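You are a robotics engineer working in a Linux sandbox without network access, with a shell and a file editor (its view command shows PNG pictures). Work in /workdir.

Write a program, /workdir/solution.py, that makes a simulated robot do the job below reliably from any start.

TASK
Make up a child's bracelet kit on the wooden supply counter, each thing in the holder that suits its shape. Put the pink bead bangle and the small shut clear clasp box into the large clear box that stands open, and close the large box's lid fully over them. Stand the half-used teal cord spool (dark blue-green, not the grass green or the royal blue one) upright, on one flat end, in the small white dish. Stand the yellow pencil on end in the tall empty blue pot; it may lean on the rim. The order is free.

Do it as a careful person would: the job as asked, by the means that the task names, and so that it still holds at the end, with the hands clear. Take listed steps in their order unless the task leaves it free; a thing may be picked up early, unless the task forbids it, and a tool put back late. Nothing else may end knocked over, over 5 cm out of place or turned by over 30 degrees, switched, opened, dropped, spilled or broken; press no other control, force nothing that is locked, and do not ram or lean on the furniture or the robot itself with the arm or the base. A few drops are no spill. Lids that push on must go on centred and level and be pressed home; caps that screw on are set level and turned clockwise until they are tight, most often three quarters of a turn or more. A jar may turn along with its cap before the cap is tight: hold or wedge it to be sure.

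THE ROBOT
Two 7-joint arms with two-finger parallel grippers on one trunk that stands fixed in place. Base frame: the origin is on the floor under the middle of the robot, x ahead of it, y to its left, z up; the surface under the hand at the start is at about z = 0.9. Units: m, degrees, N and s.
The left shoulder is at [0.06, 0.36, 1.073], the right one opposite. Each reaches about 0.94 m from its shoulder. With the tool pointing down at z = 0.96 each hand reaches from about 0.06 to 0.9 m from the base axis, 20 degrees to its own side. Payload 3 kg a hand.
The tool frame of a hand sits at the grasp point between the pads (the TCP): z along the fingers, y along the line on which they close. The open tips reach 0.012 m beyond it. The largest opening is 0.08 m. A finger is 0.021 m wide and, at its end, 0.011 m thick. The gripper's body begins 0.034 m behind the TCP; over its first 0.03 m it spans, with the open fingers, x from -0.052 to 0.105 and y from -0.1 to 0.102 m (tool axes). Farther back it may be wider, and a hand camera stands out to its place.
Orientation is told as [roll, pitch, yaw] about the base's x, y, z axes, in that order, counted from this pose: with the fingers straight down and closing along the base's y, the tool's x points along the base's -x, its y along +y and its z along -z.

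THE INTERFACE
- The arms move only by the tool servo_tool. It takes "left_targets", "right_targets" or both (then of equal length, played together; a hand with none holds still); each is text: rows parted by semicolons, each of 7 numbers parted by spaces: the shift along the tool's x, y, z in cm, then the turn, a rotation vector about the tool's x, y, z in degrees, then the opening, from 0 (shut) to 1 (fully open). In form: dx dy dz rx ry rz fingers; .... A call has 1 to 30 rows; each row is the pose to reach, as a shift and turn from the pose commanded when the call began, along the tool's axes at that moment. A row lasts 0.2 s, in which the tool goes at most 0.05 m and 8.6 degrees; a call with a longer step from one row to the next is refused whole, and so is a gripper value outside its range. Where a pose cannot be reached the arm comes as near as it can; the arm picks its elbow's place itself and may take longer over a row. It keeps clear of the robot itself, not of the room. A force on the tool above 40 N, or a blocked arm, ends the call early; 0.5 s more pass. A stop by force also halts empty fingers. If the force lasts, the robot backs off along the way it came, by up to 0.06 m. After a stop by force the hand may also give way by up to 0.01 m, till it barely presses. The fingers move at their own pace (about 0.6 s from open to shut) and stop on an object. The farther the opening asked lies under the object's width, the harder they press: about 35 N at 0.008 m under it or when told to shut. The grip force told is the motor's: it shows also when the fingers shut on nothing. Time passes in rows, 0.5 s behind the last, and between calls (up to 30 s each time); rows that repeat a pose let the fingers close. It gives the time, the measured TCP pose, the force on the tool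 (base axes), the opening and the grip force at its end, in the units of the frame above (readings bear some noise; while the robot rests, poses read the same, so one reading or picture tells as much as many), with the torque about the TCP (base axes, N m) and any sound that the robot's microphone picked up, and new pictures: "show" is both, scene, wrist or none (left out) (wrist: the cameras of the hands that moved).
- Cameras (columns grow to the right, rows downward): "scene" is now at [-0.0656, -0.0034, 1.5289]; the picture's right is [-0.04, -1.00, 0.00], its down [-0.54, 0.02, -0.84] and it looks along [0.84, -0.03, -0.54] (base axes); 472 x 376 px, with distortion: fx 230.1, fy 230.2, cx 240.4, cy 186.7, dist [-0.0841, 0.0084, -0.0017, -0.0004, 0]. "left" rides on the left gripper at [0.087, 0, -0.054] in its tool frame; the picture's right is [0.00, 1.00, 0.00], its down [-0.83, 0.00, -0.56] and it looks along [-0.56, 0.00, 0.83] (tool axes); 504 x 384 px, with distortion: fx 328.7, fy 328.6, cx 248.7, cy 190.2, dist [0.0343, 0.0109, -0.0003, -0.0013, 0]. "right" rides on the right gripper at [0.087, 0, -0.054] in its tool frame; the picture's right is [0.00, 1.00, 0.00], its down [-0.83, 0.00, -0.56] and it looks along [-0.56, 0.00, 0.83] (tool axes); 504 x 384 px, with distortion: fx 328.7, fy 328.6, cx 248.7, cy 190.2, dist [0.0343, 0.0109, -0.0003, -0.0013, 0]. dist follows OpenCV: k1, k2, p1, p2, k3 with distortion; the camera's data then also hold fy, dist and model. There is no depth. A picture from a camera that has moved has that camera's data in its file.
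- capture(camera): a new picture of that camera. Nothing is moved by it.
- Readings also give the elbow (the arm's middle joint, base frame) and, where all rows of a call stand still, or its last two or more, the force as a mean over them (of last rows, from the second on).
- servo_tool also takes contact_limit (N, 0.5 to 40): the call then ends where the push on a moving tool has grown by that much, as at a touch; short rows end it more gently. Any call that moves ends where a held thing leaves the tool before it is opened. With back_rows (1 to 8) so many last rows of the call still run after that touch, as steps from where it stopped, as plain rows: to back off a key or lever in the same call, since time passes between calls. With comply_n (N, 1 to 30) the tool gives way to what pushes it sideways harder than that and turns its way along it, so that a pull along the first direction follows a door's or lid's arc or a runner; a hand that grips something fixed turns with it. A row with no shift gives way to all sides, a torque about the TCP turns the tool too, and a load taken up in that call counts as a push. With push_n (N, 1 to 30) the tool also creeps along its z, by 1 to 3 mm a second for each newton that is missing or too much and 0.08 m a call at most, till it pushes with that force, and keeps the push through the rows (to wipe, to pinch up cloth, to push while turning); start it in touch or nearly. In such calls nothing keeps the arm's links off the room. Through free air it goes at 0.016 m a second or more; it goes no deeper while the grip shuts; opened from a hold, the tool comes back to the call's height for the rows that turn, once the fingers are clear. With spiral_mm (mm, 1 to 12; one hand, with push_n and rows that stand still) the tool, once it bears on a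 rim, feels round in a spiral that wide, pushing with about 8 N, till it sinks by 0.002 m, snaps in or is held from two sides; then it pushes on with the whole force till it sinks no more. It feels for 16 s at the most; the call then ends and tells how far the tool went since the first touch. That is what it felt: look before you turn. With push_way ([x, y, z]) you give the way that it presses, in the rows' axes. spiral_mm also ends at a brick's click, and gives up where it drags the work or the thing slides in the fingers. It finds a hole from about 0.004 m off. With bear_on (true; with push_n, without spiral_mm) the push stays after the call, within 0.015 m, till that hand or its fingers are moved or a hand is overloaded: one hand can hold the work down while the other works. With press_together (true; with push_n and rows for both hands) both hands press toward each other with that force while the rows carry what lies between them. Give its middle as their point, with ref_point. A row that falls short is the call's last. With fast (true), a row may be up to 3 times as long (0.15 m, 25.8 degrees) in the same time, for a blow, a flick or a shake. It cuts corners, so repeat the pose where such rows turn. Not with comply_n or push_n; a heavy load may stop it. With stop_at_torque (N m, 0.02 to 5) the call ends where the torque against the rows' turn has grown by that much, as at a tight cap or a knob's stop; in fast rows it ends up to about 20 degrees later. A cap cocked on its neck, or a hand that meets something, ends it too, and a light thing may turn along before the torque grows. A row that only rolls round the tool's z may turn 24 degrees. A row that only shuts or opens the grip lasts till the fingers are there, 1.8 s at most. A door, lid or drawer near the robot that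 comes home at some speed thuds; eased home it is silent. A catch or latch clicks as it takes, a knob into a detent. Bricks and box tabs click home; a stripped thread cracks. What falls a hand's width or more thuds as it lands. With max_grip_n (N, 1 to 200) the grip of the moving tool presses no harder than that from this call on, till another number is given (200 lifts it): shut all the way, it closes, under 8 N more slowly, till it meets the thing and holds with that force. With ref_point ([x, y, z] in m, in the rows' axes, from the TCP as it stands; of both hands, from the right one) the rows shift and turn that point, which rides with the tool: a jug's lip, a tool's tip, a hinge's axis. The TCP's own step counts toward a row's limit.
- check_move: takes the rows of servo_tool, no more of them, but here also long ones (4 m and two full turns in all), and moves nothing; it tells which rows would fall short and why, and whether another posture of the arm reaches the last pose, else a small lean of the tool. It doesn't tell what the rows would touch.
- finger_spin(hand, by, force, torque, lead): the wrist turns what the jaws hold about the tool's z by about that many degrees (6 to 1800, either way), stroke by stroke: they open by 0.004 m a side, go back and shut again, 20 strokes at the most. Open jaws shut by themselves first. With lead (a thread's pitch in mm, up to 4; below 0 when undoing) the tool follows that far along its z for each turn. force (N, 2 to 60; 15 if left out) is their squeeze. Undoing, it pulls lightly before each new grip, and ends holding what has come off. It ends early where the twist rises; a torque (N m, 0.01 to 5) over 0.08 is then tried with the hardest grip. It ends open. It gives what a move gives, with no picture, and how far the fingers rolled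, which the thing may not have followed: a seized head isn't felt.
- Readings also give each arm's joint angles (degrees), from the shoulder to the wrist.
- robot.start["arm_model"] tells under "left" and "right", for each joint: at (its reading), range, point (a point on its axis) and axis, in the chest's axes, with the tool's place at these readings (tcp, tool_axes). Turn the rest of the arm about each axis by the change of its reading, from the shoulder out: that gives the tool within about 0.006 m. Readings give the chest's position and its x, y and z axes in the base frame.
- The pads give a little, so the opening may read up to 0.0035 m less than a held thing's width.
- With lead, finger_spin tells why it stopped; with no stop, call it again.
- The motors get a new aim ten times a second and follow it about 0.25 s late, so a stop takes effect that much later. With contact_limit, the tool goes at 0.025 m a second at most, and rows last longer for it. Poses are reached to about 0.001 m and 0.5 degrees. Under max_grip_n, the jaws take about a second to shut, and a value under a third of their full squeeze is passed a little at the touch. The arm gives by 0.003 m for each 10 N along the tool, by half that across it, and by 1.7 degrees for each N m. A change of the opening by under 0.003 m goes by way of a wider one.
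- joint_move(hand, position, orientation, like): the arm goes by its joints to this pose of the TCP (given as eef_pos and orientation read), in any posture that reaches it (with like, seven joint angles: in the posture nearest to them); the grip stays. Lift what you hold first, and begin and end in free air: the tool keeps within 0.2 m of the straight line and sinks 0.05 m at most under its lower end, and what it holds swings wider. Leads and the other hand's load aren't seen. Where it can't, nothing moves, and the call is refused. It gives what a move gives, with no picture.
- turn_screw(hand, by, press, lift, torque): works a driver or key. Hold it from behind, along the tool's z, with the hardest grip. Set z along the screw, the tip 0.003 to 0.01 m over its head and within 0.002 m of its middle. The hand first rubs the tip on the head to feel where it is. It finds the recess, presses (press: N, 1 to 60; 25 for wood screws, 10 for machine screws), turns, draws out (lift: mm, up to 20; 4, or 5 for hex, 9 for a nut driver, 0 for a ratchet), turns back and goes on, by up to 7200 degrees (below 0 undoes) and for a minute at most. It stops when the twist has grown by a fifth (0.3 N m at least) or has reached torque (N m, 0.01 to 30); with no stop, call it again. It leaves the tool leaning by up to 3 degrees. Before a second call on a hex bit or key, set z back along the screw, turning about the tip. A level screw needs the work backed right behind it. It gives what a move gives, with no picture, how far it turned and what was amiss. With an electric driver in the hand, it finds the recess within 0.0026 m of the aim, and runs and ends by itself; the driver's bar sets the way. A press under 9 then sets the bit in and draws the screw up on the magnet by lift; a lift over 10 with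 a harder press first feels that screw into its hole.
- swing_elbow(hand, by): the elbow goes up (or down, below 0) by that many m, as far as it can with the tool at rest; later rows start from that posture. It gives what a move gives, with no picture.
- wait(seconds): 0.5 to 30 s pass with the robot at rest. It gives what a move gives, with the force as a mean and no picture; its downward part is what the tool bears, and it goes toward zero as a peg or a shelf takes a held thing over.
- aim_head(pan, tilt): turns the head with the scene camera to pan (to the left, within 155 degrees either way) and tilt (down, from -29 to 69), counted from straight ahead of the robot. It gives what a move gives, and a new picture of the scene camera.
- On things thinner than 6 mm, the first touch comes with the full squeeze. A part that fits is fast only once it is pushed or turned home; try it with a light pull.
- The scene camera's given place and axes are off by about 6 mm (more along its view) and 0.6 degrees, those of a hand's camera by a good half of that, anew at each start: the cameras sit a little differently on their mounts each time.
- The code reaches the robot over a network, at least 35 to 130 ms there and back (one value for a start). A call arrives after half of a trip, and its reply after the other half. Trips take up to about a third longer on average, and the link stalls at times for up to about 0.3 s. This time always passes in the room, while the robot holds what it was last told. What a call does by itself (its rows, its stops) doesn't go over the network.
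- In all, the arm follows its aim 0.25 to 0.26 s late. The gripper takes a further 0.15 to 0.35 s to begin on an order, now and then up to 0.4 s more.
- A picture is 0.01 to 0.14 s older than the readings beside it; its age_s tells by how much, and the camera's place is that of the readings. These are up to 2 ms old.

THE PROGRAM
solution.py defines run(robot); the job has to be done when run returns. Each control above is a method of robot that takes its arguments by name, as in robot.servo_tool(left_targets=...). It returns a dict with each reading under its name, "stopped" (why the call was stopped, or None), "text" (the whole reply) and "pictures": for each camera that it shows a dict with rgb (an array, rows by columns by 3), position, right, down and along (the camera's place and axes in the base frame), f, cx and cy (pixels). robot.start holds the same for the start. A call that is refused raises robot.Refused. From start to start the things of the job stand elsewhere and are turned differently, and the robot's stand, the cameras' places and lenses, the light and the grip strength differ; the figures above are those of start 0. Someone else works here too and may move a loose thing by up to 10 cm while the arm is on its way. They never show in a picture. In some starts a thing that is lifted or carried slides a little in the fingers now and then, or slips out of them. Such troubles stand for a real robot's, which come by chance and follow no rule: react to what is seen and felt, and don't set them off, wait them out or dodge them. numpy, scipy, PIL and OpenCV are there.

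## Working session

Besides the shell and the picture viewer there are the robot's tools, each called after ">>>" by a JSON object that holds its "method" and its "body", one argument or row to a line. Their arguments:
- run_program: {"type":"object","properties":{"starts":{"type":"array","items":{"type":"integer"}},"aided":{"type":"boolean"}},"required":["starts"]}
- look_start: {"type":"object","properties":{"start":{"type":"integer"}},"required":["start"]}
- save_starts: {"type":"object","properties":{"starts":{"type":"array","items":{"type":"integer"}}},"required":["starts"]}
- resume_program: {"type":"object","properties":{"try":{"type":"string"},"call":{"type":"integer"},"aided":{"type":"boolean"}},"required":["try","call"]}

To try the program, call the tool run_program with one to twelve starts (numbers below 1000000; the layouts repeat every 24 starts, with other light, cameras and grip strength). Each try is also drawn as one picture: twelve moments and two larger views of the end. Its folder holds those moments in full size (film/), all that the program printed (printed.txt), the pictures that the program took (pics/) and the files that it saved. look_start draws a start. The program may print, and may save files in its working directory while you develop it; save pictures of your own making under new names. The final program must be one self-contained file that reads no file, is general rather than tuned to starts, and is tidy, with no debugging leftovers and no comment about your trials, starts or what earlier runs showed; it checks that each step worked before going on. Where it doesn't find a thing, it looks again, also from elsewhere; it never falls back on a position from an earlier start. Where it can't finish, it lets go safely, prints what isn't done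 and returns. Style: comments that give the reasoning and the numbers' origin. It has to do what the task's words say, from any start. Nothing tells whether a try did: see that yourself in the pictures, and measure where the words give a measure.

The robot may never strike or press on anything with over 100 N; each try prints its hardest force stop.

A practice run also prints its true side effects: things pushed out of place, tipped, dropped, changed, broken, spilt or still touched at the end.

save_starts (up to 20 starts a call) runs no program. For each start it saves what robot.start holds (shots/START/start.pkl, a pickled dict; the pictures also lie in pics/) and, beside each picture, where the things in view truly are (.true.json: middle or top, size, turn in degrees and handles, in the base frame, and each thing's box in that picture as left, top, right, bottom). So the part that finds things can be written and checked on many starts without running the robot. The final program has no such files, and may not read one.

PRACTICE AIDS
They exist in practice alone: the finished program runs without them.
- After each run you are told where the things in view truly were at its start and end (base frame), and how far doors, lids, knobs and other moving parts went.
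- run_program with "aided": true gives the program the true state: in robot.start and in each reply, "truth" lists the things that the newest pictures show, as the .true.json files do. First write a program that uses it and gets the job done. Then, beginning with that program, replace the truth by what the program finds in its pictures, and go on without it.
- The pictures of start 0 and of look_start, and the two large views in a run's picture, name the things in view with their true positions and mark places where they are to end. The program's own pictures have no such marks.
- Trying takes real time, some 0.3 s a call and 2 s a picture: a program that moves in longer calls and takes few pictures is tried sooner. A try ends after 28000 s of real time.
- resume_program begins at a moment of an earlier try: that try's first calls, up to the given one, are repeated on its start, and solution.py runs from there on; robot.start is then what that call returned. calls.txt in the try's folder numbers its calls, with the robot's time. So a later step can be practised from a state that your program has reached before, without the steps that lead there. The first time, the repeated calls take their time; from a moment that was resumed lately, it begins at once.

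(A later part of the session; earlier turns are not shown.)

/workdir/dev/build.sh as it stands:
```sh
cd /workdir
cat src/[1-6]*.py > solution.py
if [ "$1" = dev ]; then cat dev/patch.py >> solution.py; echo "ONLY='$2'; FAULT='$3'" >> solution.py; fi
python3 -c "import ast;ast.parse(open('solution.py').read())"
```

View /workdir/runs/042_start131/film.png

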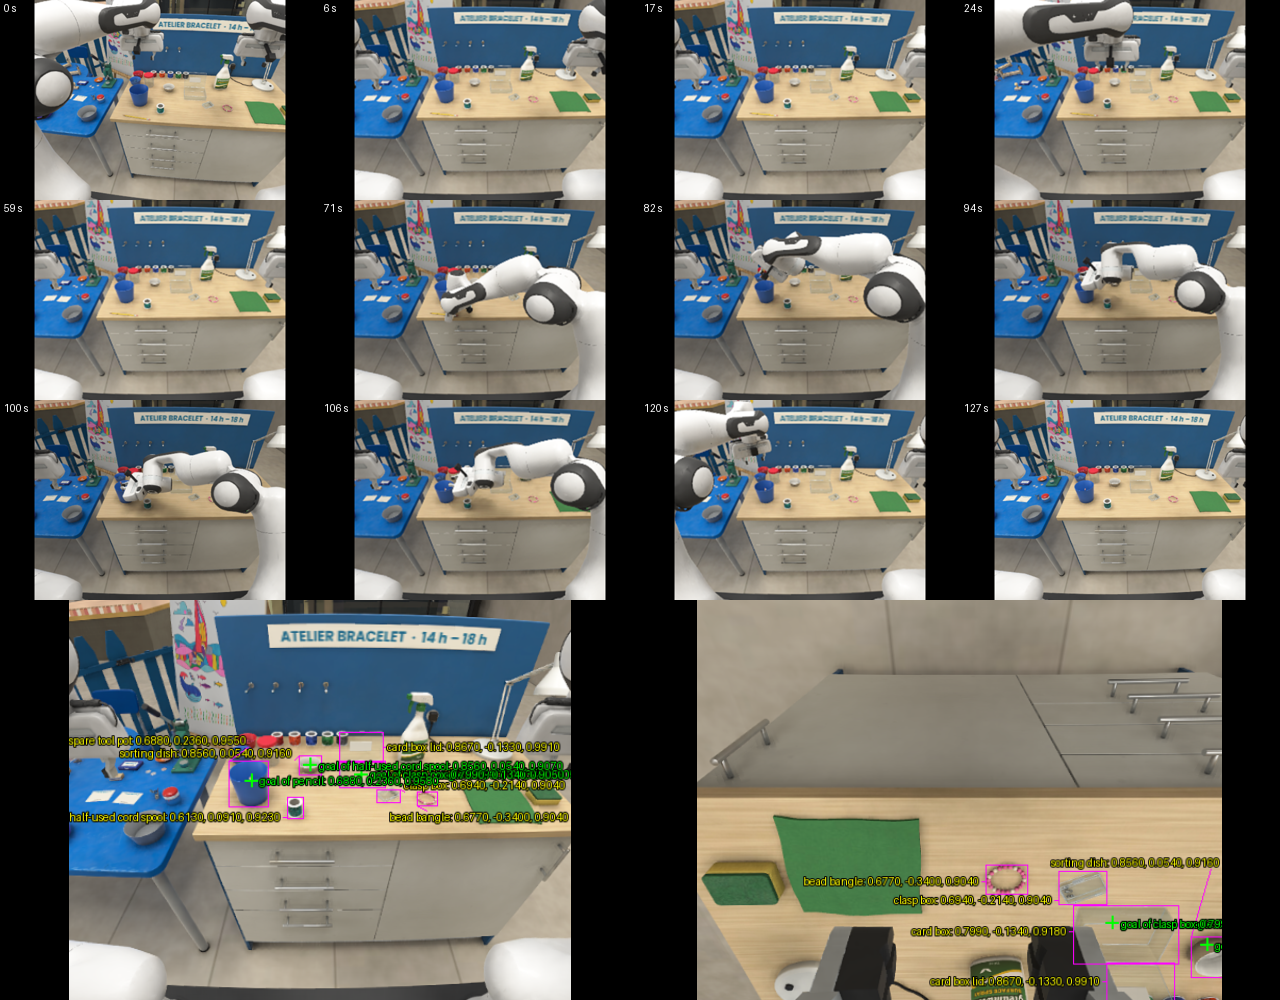

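```bash
cd /workdir && cat src/5_plan.py
```

```text
# ------------------------------------------------------------------- what is in the way

def tube(foot, top, height, base=0.0, centre=(0.0, 0.0), stretch=1.0):
    """Points about 1 cm apart on the wall of a round thing."""
    shares = np.linspace(0, 1, int(height / 0.014) + 2)
    count = int(2 * np.pi * max(foot, top) * max(stretch, 1) / 0.011) + 4
    return np.vstack([circle(foot + s * (top - foot), base + s * height, count, centre, stretch) for s in shares])


def plate(a, b, c):
    """Points about 1 cm apart on the rectangle with the corner a and its neighbours b and c."""
    a, b, c = np.array([a, b, c], float)
    u, v = (np.linspace(0, 1, int(np.linalg.norm(e - a) / 0.011) + 2) for e in (b, c))
    return (a + u[:, None, None] * (b - a) + v[None, :, None] * (c - a)).reshape(-1, 3)


def walls(x, y, z):
    ends = [(-x, -y), (x, -y), (x, y), (-x, y)]
    return np.vstack([plate((*a, z), (*b, z), (*a, 0.008)) for a, b in zip(ends, ends[1:] + ends)])


def top_face(half):
    return plate(half * [-1, -1, 2], half * [1, -1, 2], half * [-1, 1, 2])


# Each thing as points in its own frame.  The lamp's shade hangs 0.195 m before its foot.
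BODIES = {
    "box": walls(*BOX * [0.5, 0.5, 1]),
    "clasp": top_face(HALF["clasp"]),
    "bangle": circle(RING_R + 0.003, BEAD, 20),
    "spool": tube(SPOOL_R, SPOOL_R, SPOOL_H),
    "dish": tube(0.033, DISH_R, DISH_H),
    "pencil": top_face(HALF["pencil"]),
    "pot": tube(POT_FOOT_R, POT_R, POT_H),
    "jar": np.vstack([tube(0.038, 0.038, 0.102), circle(0.02, 0.102, 10)]),
    "bottle": np.vstack([tube(0.032, 0.032, 0.16, stretch=1.8), tube(0.022, 0.022, 0.11, 0.16, stretch=2.7)]),
    "lamp": np.vstack([tube(0.087, 0.08, 0.022), line((0, 0, 0.02), (0.03, 0, 0.28), 20),
                       line((0.03, 0, 0.28), (-0.14, 0, 0.42), 15), tube(0.075, 0.04, 0.16, 0.3, (-0.195, 0))]),
}
# The catch's tab stands out 8 mm from the inner side of the lid's free edge.
LID_BODY = np.vstack([plate((-BOX[0] / 2, 0, 0.003), (BOX[0] / 2, 0, 0.003), (-BOX[0] / 2, -BOX[1], 0.003)),
                      line((-0.01, -BOX[1], -0.008), (0.01, -BOX[1], -0.008), 3)])
HEIGHTS = TABLE + np.array([0.0, 0.09, 0.125, 0.16, 0.2, 0.24, 0.29, 0.35])


def find_route(arm, start, end, cloud, width, hold=None, detours=0):
    """The lowest clear way between two poses, as a list of poses, or None.

    Low ways come first, so that a thing which slips has not far to fall.  Besides rising,
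    a way may draw back toward the robot, which gives reach and leads round tall things.
    Where none of these is clear, so many random detours are tried.
    """
    ends = [(p, arm.clearance(p, cloud, width, hold) - 0.003) for p in (start, end)]

    def is_clear(pose):
        # 2.5 cm covers the errors of sight and of following; close by the ends less has to do.
        need = min(0.025, *(gap + 0.15 * apart(pose, p) for p, gap in ends))
        return ((apart(pose, start) < 0.04 or np.isfinite(arm.strain(pose)))
                and arm.clearance(pose, cloud, width, hold) >= need)

    @functools.cache
    def leg_is_clear(a, b):
        poses = blend(np.array(a), np.array(b), 0.025, 12)
        return all(map(is_clear, poses[::-4])) and all(map(is_clear, poses))

    def via(pose, height, back=0.0, ease=0.0):
        turned = pose + ease * (start + end - 2 * pose)
        return np.array([max(pose[0] - back, min(pose[0], 0.55)), pose[1], max(pose[2], height), *turned[3:]])

    def ways():
        kinds = itertools.product(HEIGHTS, (0.0, 0.07, 0.15, 0.26), (0.0, 0.4), (False, True), (False, True))
        for height, back, ease, rise_first, sink_last in sorted(kinds, key=lambda k: k[0] + 0.4 * k[1] + 0.1 * k[2]):
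            yield ([via(start, height)] * rise_first + [via(p, height, back, ease) for p in (start, end)]
                   + [via(end, height)] * sink_last + [end])
        random = np.random.default_rng(0)
        leaving, coming = [start], [end]
        for _ in range(detours):
            for poses in (leaving, coming):
                pose = poses[0] + random.normal([-0.05, 0, 0.08, 0, 0, 0], [0.07, 0.08, 0.06, 25, 12, 12])
                if leg_is_clear(tuple(poses[0]), tuple(pose)):
                    poses.append(pose)
        yield from ([a, b, end] for a, b in sorted(itertools.product(leaving, coming), key=lambda p: apart(*p))[:detours])

    for poses in ways():
        way = [b for a, b in zip([start] + poses, poses) if apart(a, b) > 1e-6] or [end]
        if all(leg_is_clear(tuple(a), tuple(b)) for a, b in zip([start] + way, way)):
            return way
    return None


Option = namedtuple("Option", "cost arm poses extra", defaults=(None,))


def cheapest(options, cloud, width):
    """Yields the feasible options, the best first.

    The arm's strain and the want of room add to the cost.  As they only ever add, they are
    worked out for an option only when it has come to the front of the queue.
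    """
    def crowding(arm, pose):
        # Sight is good to some 3 mm from close by.
        gap = arm.clearance(pose, cloud, width)
        return 4 * max(0, 1 - gap / 0.025) ** 2 if gap >= 0.004 else np.inf

    tests = [Arm.strain, crowding]
    queue = [(option.cost, number, 0) for number, option in enumerate(options)]
    heapq.heapify(queue)
    while queue:
        cost, number, passed = heapq.heappop(queue)
        option, worst = options[number], 0.0
        if passed == len(tests):
            yield option._replace(cost=cost)
            continue
        for pose in reversed(option.poses):
            worst = max(worst, tests[passed](option.arm, pose))
            if worst == np.inf:
                break
        else:
            heapq.heappush(queue, (cost + worst, number, passed + 1))


# ---------------------------------------------------------------------- grips and goals

# How the thing will be held, the opening to come down with, and the squeeze.
Grip = namedtuple("Grip", "cost hold opening force")
# The frame at which a thing is to be let go, and the shift to where it comes in from.
Goal = namedtuple("Goal", "cost frame lift")


def pitched(yaw, pitch):
    """Tool axes with level pads; a pitch above 0 lowers the camera's side of the hand."""
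    return rot(z=yaw) @ rot(y=-pitch) @ DOWN


def tip_height(pitch):
    """How high the grasp point is when a corner of the fingertips is 1 mm over the counter."""
    a = np.radians(abs(pitch))
    return TIP * np.cos(a) + FINGER_HALF * np.sin(a) + 0.001


def grips_for(name):
    """All the ways to take hold of a thing."""
    def grip(cost, point, yaw, pitch, width, opening, force):
        tool = Frame(np.array(point, float), pitched(yaw, pitch))
        return Grip(cost, Hold(name, tool.inverse, width), opening, force)

    if name == "clasp":
        # Across its width; only where that fails across its length, which leaves 6 mm a side.
        # 15 N hold it and do not spring its lid.
        for pitch in (0, 8, -8, 16, -16, 24, -24, -31, -38):
            for slide in (0, 0.012, -0.012):
                yield grip(40 * abs(slide), (slide, 0, tip_height(pitch)), 0, pitch, CLASP[1], 0.068, 15)
            yield grip(1, (0, 0, tip_height(pitch)), 90, pitch, CLASP[0], OPENING, 15)
    elif name == "bangle":
        # One finger inside the ring and one outside: so it can be laid close to a wall.
        for pitch, side in itertools.product((0, 10, -10, 22, -22, -34), (1, -1)):
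            yield grip(0, (0, side * RING_R, tip_height(pitch)), 0, pitch, BEAD, 0.036, 20)
    elif name == "spool":
        # By its upper flange, so that the fingers stay over the rim of the dish.  The steep
        # pitches serve for a spool on its side: they keep the camera off the counter both there and upright.
        for pitch in (0, 12, -12, 22, -22, -32, -42, 38, -66):
            yield grip(0, (0, 0, SPOOL_H - 0.002), 0, pitch, 2 * SPOOL_R, OPENING, 20)
        # One that lies in the dish can only be lifted out by its ends, over the rim.
        for pitch in (0, 15, -15):
            tool = ON_ITS_SIDE.inverse @ Frame((2 * SPOOL_R + 0.001) * UP, pitched(90, pitch))
            yield Grip(3, Hold(name, tool.inverse, SPOOL_H), OPENING, 20)
    else:
        # Near the end that will be on top, the fingers slanting toward the other one: the
        # hand then stays over the pot's rim and need not be laid flat.  The +x end goes down.
        for back, slant, side in itertools.product((0.06, 0.045), (0, 12, 24), (1, -1)):
            yield grip((24 - 2 * slant) / 30 + 20 * (0.06 - back), (-back, 0, tip_height(slant)),
                       90 - 90 * side, side * slant, PENCIL_D, 0.036, 25)


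def likenesses(name):
    """The turns that leave a thing's outline as it is, with a cost for each."""
    if name == "pencil":
        return [(0.0, step(yaw=180)), (0.8, step())]        # rather on its rubber than on its point
    spins = [step(yaw=yaw) for yaw in range(0, 360, 15 if name in ROUND else 180)]
    ends = [step(), OTHER_END] if name == "spool" else [step()]
    return [(0.0, end @ spin) for end in ends for spin in spins]


def box_goals(hold, box, free_end, floor):
    """Places in the large box: for the bangle toward its free end (+1 or -1 along x).

    The hand's long body has to run along the hinge, the camera away from the lid, and the
    fingers' thick roots need 3 cm to the end walls: so both grasp points lie near the
    middle, a little to the front.  A thing may land slightly tipped; it then settles.
    """
    x = free_end * (0.033 if hold.name == "bangle" else -0.008)
    for flip, skew, tip in itertools.product((90, -90), range(-21, 22, 7), range(-12, 13, 4)):
        lying = rot(x=tip) @ rot(z=flip + skew)
        tool = Frame(np.zeros(3), lying) @ hold.frame.inverse
        if tool.axes[1, 0] > -0.7 or (hold.name == "bangle" and tool.origin[0] * free_end > 0):
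            continue
        low = (hull(hold.name) @ lying.T).min(0)
        for spare, fall, cost in ((0.010, 0.0, 0.0), (0.006, 0.0, 0.3), (0.006, 0.01, 1.5), (0.014, 0.01, 1.5)):
            origin = np.array([x, spare - BOX_INNER[1] - low[1], floor + fall - low[2]])
            yield Goal(cost + abs(skew) / 14 + abs(tip) / 10, box @ Frame(origin, lying), (0.057 - floor - fall) * UP)


def pot_goals(hold, pot):
    """The pencil goes in over the pot's middle, and ends leaning 11 degrees, 6 mm short of the rim.

    Let go, it only nods onto the rim, and stands too steep for its foot to slide away.  It had
    best lean on one of the pads: leaning along them, it turns in the grip as its foot bears.
    """
    for toward, spin in itertools.product(range(0, 360, 45), range(0, 360, 20)):
        side = pot @ step(yaw=toward)
        frame = (side @ Frame(np.array([0.026, 0, 0.004]), rot(y=11) @ rot(z=spin) @ rot(y=90))
                 @ step(x=-PENCIL_L / 2, z=-PENCIL_D / 2))
        tool = frame @ hold.frame.inverse
        if tool.axes[2, 2] < -0.09:
            yield Goal(2 * (tool.axes[:, 2] @ side.axes[:, 0]) ** 2, frame, side.axes @ [-0.026, 0, POT_H + 0.02])


# ----------------------------------------------------------------------------- planning

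# aside: the thing is only to be set down on the way.
Plan = namedtuple("Plan", "arm grip start pose aside")
# Angles that the lid is pushed to: nearly down, over the box, and as far back as it stays put.
SHUT, AJAR, WIDE = 10, 70, 126


class Planner:
    """Works out the moves from what was last seen.  Each kind comes as a ranked choice."""

    def __init__(self, sight, arms):
        self.sight, self.at, self.arms = sight, sight.at, arms
        self.failed = []                  # poses at which a grip or a landing went wrong

    def cloud(self, without=(), lid=None):
        """Points on all that stands on the counter, the lid as it is or at a given angle."""
        without = [*without, *(arm.hold.name for arm in self.arms if arm.hold)]
        parts = [np.zeros((1, 3))] + [frame.place(BODIES[name]) for name, frame in self.at.items() if name not in without]
        if "box" in self.at and "lid" not in without:
            parts.append((self.at["box"] @ hinge(lid or self.sight.lid)).place(LID_BODY))
        return np.vstack(parts)

    def route(self, arm, pose, opening=0.0, detours=0):
        return find_route(arm, arm.aim, pose, self.cloud(), max(arm.width, opening), arm.hold, detours)

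    def routed(self, options, opening=0.0):
        """Yields those of the first options to whose first pose there is a clear way, with that way."""
        options = list(itertools.islice(options, 12))
        for count, detours in ((12, 0), (4, 100)):
            for option in options[:count]:
                way = self.route(option.arm, option.poses[0], opening, detours)
                if way:
                    yield option, way

    def doubt(self, pose):
        """What went wrong once is tried another way first."""
        return sum(apart(pose, other) < 0.02 for other in self.failed)

    # ---- where things are to go

    def along_box(self, name):
        """A thing's outermost points in the large box's frame."""
        return self.at["box"].local(self.at[name].place(hull(name)))

    def free_end(self):
        """The end of the large box (+1 or -1 along its x) that is left for the bangle."""
        for name, sign in (("clasp", -1), ("bangle", 1)):
            if self.sight.is_in(name):
                return sign if self.along_box(name)[:, 0].mean() > 0 else -sign
        shoulder = min((arm.shoulder for arm in self.arms), key=lambda s: abs(s[1] - self.at["box"].origin[1]))
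        return 1 if self.at["box"].local(shoulder)[0] > 0 else -1

    def room(self, name):
        """How far from the large box's middle a thing in it keeps, toward its own end."""
        return (self.along_box(name)[:, 0] * self.free_end() * (1 if name == "bangle" else -1)).min()

    def crowds(self, name):
        """Whether a thing lies in the large box where the fingers would come down with the other."""
        return self.sight.is_in(name) and self.room(name) < 0.019

    def goals(self, hold):
        """All the ways in which a held thing may be let go in its holder."""
        holder = self.at[HOLDER[hold.name]]
        if hold.name == "spool":
            return [Goal(0, holder @ step(z=DISH_FLOOR, yaw=yaw), 0.075 * UP) for yaw in range(0, 360, 12)]
        if hold.name == "pencil":
            return list(pot_goals(hold, holder))
        # Where the other thing leaves no room, this one goes on top: 25 mm in all, in 34.
        other = "clasp" if hold.name == "bangle" else "bangle"
        return list(box_goals(hold, holder, self.free_end(), BOX_FLOOR + self.crowds(other) * 2 * HALF[other][2]))

    def stops(self, name):
        """Places to put a thing down on the way: on bare wood, in easy reach, well off all else."""
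        others, holder, stops = self.cloud([name])[:, :2], self.at[HOLDER[name]], []
        for x, y in itertools.product(np.arange(0.5, 0.76, 0.04), np.arange(-0.44, 0.33, 0.04)):
            room, covered = np.hypot(*(others - [x, y]).T).min(), self.sight.covered(x, y, HALF[name][0] + 0.03)
            if room > HALF[name][0] + 0.025 and covered < 0.08:
                cost = 20 * max(0, 0.13 - room) + 40 * covered + 4 * np.hypot(*(holder.origin[:2] - [x, y]))
                stops.append((cost, x, y))
        # Best turned as it is to lie in its holder.
        postures = [(0, step())] + [(6, ON_ITS_SIDE)] * (name == "spool")
        return [Goal(cost + more + abs(wrap(turn, 180)) / 60, step(x, y, TABLE, holder.yaw + 90 + turn) @ posture, 0.05 * UP)
                for cost, x, y in sorted(stops)[:8] for turn in range(0, 360, 30) for more, posture in postures]

    def landings(self, arm, hold, goals, aside=False, lid=None):
        """Yields the options to set a held thing down: the pose above and the pose of release."""
        options = [Option(goal.cost + self.doubt(pose), arm, [shifted(pose, goal.lift), pose])
                   for goal in goals for pose in arm.poses(goal.frame @ hold.frame.inverse)]
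        # The fingers pass close over the dish's rim, but always the same way.
        cloud = self.cloud([hold.name] + ["dish"] * (hold.name == "spool" and not aside), lid)
        return cheapest(options, cloud, hold.width + 0.006)

    def lid_is_in_the_way(self):
        """Whether the hand would get into the large box much better with the lid wide open."""
        def cost(lid):
            return min((option.cost for grip in grips_for("bangle") for arm in self.arms for option in
                        itertools.islice(self.landings(arm, grip.hold, self.goals(grip.hold), lid=lid), 1)), default=99)
        return self.sight.lid < WIDE - 12 and cost(None) > cost(WIDE) + 1.2

    # ---- whole moves

    def transfers(self, name, aside):
        """Yields plans to bring a thing to its holder or to a stop, each with all of its poses."""
        cloud, stops, pairs = self.cloud([name]), aside and self.stops(name), []
        frames = [(cost, self.at[name] @ turn) for cost, turn in likenesses(name)]
        for arm, grip in itertools.product(self.arms, grips_for(name)):
            tools = [(cost, frame @ grip.hold.frame.inverse) for cost, frame in frames]
            options = [Option(grip.cost + cost + short + self.doubt(pose), arm, [backed(pose, run_up), pose])
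                       for cost, tool in tools if tool.axes[2, 2] < -0.5 for pose in arm.poses(tool)
                       for run_up, short in ((0.08, 0), (0.045, 1))]
            takes = list(itertools.islice(cheapest(options, cloud, grip.opening), 4))
            if takes:
                puts = self.landings(arm, grip.hold, stops if aside else self.goals(grip.hold), aside)
                for take, put in itertools.product(takes, itertools.islice(puts, 4)):
                    turning = abs(take.poses[1][3] - put.poses[1][3]) / 150 + abs(take.poses[1][3] - arm.aim[3]) / 500
                    pairs.append((take.cost + put.cost + turning, Plan(arm, grip, *take.poses, aside), put.poses))
        pairs = [pair[1:] for pair in sorted(pairs, key=lambda pair: pair[0])]
        for count, detours in ((25, 0), (4, 100)):
            for plan, (above, pose) in pairs[:count]:
                hold, lifted = plan.grip.hold, shifted(plan.pose, 0.035 * UP)
                there = self.route(plan.arm, plan.start, plan.grip.opening, detours=detours)
                carry = there and find_route(plan.arm, lifted, above, cloud, hold.width, hold, detours)
                if carry:
                    yield plan, [*there, plan.pose, lifted, *carry, pose]

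    def carries(self, arm, aside):
        """Ways to bring the held thing to its place, the nearer ones first."""
        goals = self.stops(arm.hold.name) if aside else self.goals(arm.hold)
        options = itertools.islice(self.landings(arm, arm.hold, goals, aside), 24)
        return self.routed(sorted(options, key=lambda option: option.cost + 4 * apart(option.poses[0], arm.aim)))

    def lookouts(self, arms, name, used):
        """Ways to bring a thing's last place into the middle of a hand camera's view.

        used: the places of the cameras that have looked already.
        """
        target, options = self.at[name].origin, []
        # The fingers take up the picture's foot, so the thing is best 28 degrees off their line.
        for arm, distance, yaw, pitch in itertools.product(arms, (0.28, 0.36), range(0, 360, 30), (0, 20, 40, -15)):
            tool = pitched(yaw, pitch)
            sight_line = tool @ rot(y=-28) @ UP
            camera = target - distance * sight_line
            if name == "pencil" and abs(sight_line @ self.at[name].axes[:, 0]) > 0.9:
                continue                  # it would be seen end on
            for pose in arm.poses(Frame(camera - tool @ CAMERA, tool)):
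                if all(np.linalg.norm(camera - other) > 0.14 for other in used):
                    options.append(Option(4 * apart(pose, arm.aim) + abs(pitch) / 40, arm, [pose]))
        return self.routed(cheapest(options, self.cloud(), OPENING))

    def shoves(self):
        """Ways to slide the clasp box to its end of the large box with the shut fingers."""
        box, end, options = self.at["box"], -self.free_end(), []
        # The fingers' side is 12 mm from their middle; they start 8 mm off and stop 3 mm early.
        start, stop = self.room("clasp") - 0.02, BOX_INNER[0] - CLASP[1] - 0.015
        y = self.along_box("clasp")[:, 1].mean()
        kinds = itertools.product(self.arms, range(-40, 25, 8), (0, 4, 7), (0, 10, -10), (0, -0.008))
        for arm, pitch, roll, skew, side in kinds:
            # Leaning back gives reach; the hand then has to be higher, to pass over the end wall.
            height = BOX_FLOOR + 0.003 + 0.0005 * roll + tip_height(pitch)
            tool = Frame(np.array([end * start, y + side, height]), rot(y=-end * roll) @ pitched(90 + skew, pitch))
            for pose in arm.poses(box @ tool):
                poses = [shifted(pose, 0.045 * UP), pose, shifted(pose, end * (stop - start) * box.axes[:, 0])]
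                options.append(Option(abs(skew) / 10 + 100 * abs(side) + 4 * apart(pose, arm.aim), arm, poses))
        return self.routed(cheapest(options, self.cloud(["clasp"]), 0.0))

    def swings(self, angle):
        """Ways to push the lid round to an angle with the fingertips, near its free edge.

        The fingers are shut.  Only to bring the lid ajar they are open, and the farther one
        pulls it: that reaches 7 cm more.  The poses are: above, beside the lid, along its arc.
        """
        box, lid, options = self.at["box"], self.sight.lid, []
        side, opening = -1 if angle == WIDE else 1, OPENING * (angle == AJAR)
        lids = [box @ hinge(a) for a in np.linspace(lid, angle, int(abs(lid - angle) / 12) + 2)]
        for x, radius in itertools.product((0, 0.035, -0.035, 0.06, -0.06), (0.092, 0.1)):
            # The lid's face is 4 mm off its hinge, and the fingers' side 12 mm off their middle.
            # They end 2 cm from the free edge, so as not to slide off it.
            radii = np.linspace(radius, 0.09, len(lids))
            tips = [frame.place([x, -r, 0.002 + side * 0.014]) for frame, r in zip(lids, radii)]
            for arm, lean, yaw in itertools.product(self.arms, (0, 12, 24, 34, 44), range(0, 360, 20)):
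                tool = rot(z=arm.heading(box.origin)) @ rot(y=-lean) @ rot(z=yaw) @ DOWN
                _, closing, (_, along, across) = tool.T @ lids[0].axes
                if opening and abs(closing[0]) > 0.35:
                    continue
                # Fingers that slant across the lid's edge have to start farther from its face.
                gap = (0.015 + (BOX[1] - radius) * max(side * across, 0)) / max(along, 0.4)
                start = tips[0] + side * gap * lids[0].axes[:, 2]
                finger = [0, np.sign(closing[2]) * (opening and opening / 2 + 0.012), TIP]
                for first in arm.poses(Frame(start - tool @ finger, tool)):
                    arc = [shifted(first, tip - start) for tip in [start] + tips]
                    above = backed(first, 0.035 + opening / 2)
                    cost = lean / 30 + 15 * abs(x) + 70 * radius + abs(first[3] - arm.aim[3]) / 200 + self.doubt(first)
                    options.append(Option(cost, arm, [above, first, arc[len(arc) // 2], arc[-1]], arc))
        points = [frame.place(LID_BODY) for frame in lids[:1] + lids]

        def is_neat(arm, arc):
            """The hand comes in clear of the lid, and only the fingers touch it as it turns."""
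            return (all(arm.clearance(backed(arc[0], by), points[0], 0.0, fingers=not opening) > 0.004 for by in (0, 0.018))
                    and all(arm.clearance(pose, near, 0.0, fingers=False) > 0.006 for pose, near in zip(arc, points)))

        return self.routed((option._replace(poses=option.poses[:1] + option.extra)
                            for option in cheapest(options, self.cloud(["lid"]), opening)
                            if is_neat(option.arm, option.extra)), opening)
```

```bash
cd /workdir && sh dev/build.sh && wc -l solution.py && awk 'length>125' solution.py | wc -l && python3 -c "import ast;ast.parse(open('solution.py').read())" && grep -n "truth\|pickle\|open(\|print(" solution.py; cp solution.py old/clean_043.py
```

```text
1825 solution.py
0
1608:            print(f"The {hold.name} slipped out of the fingers.")
1814:                print(f"A move was refused: {refusal}")
1821:        print("Not done: " + "; ".join(missing) + "." if missing else "The kit is made up.")
```

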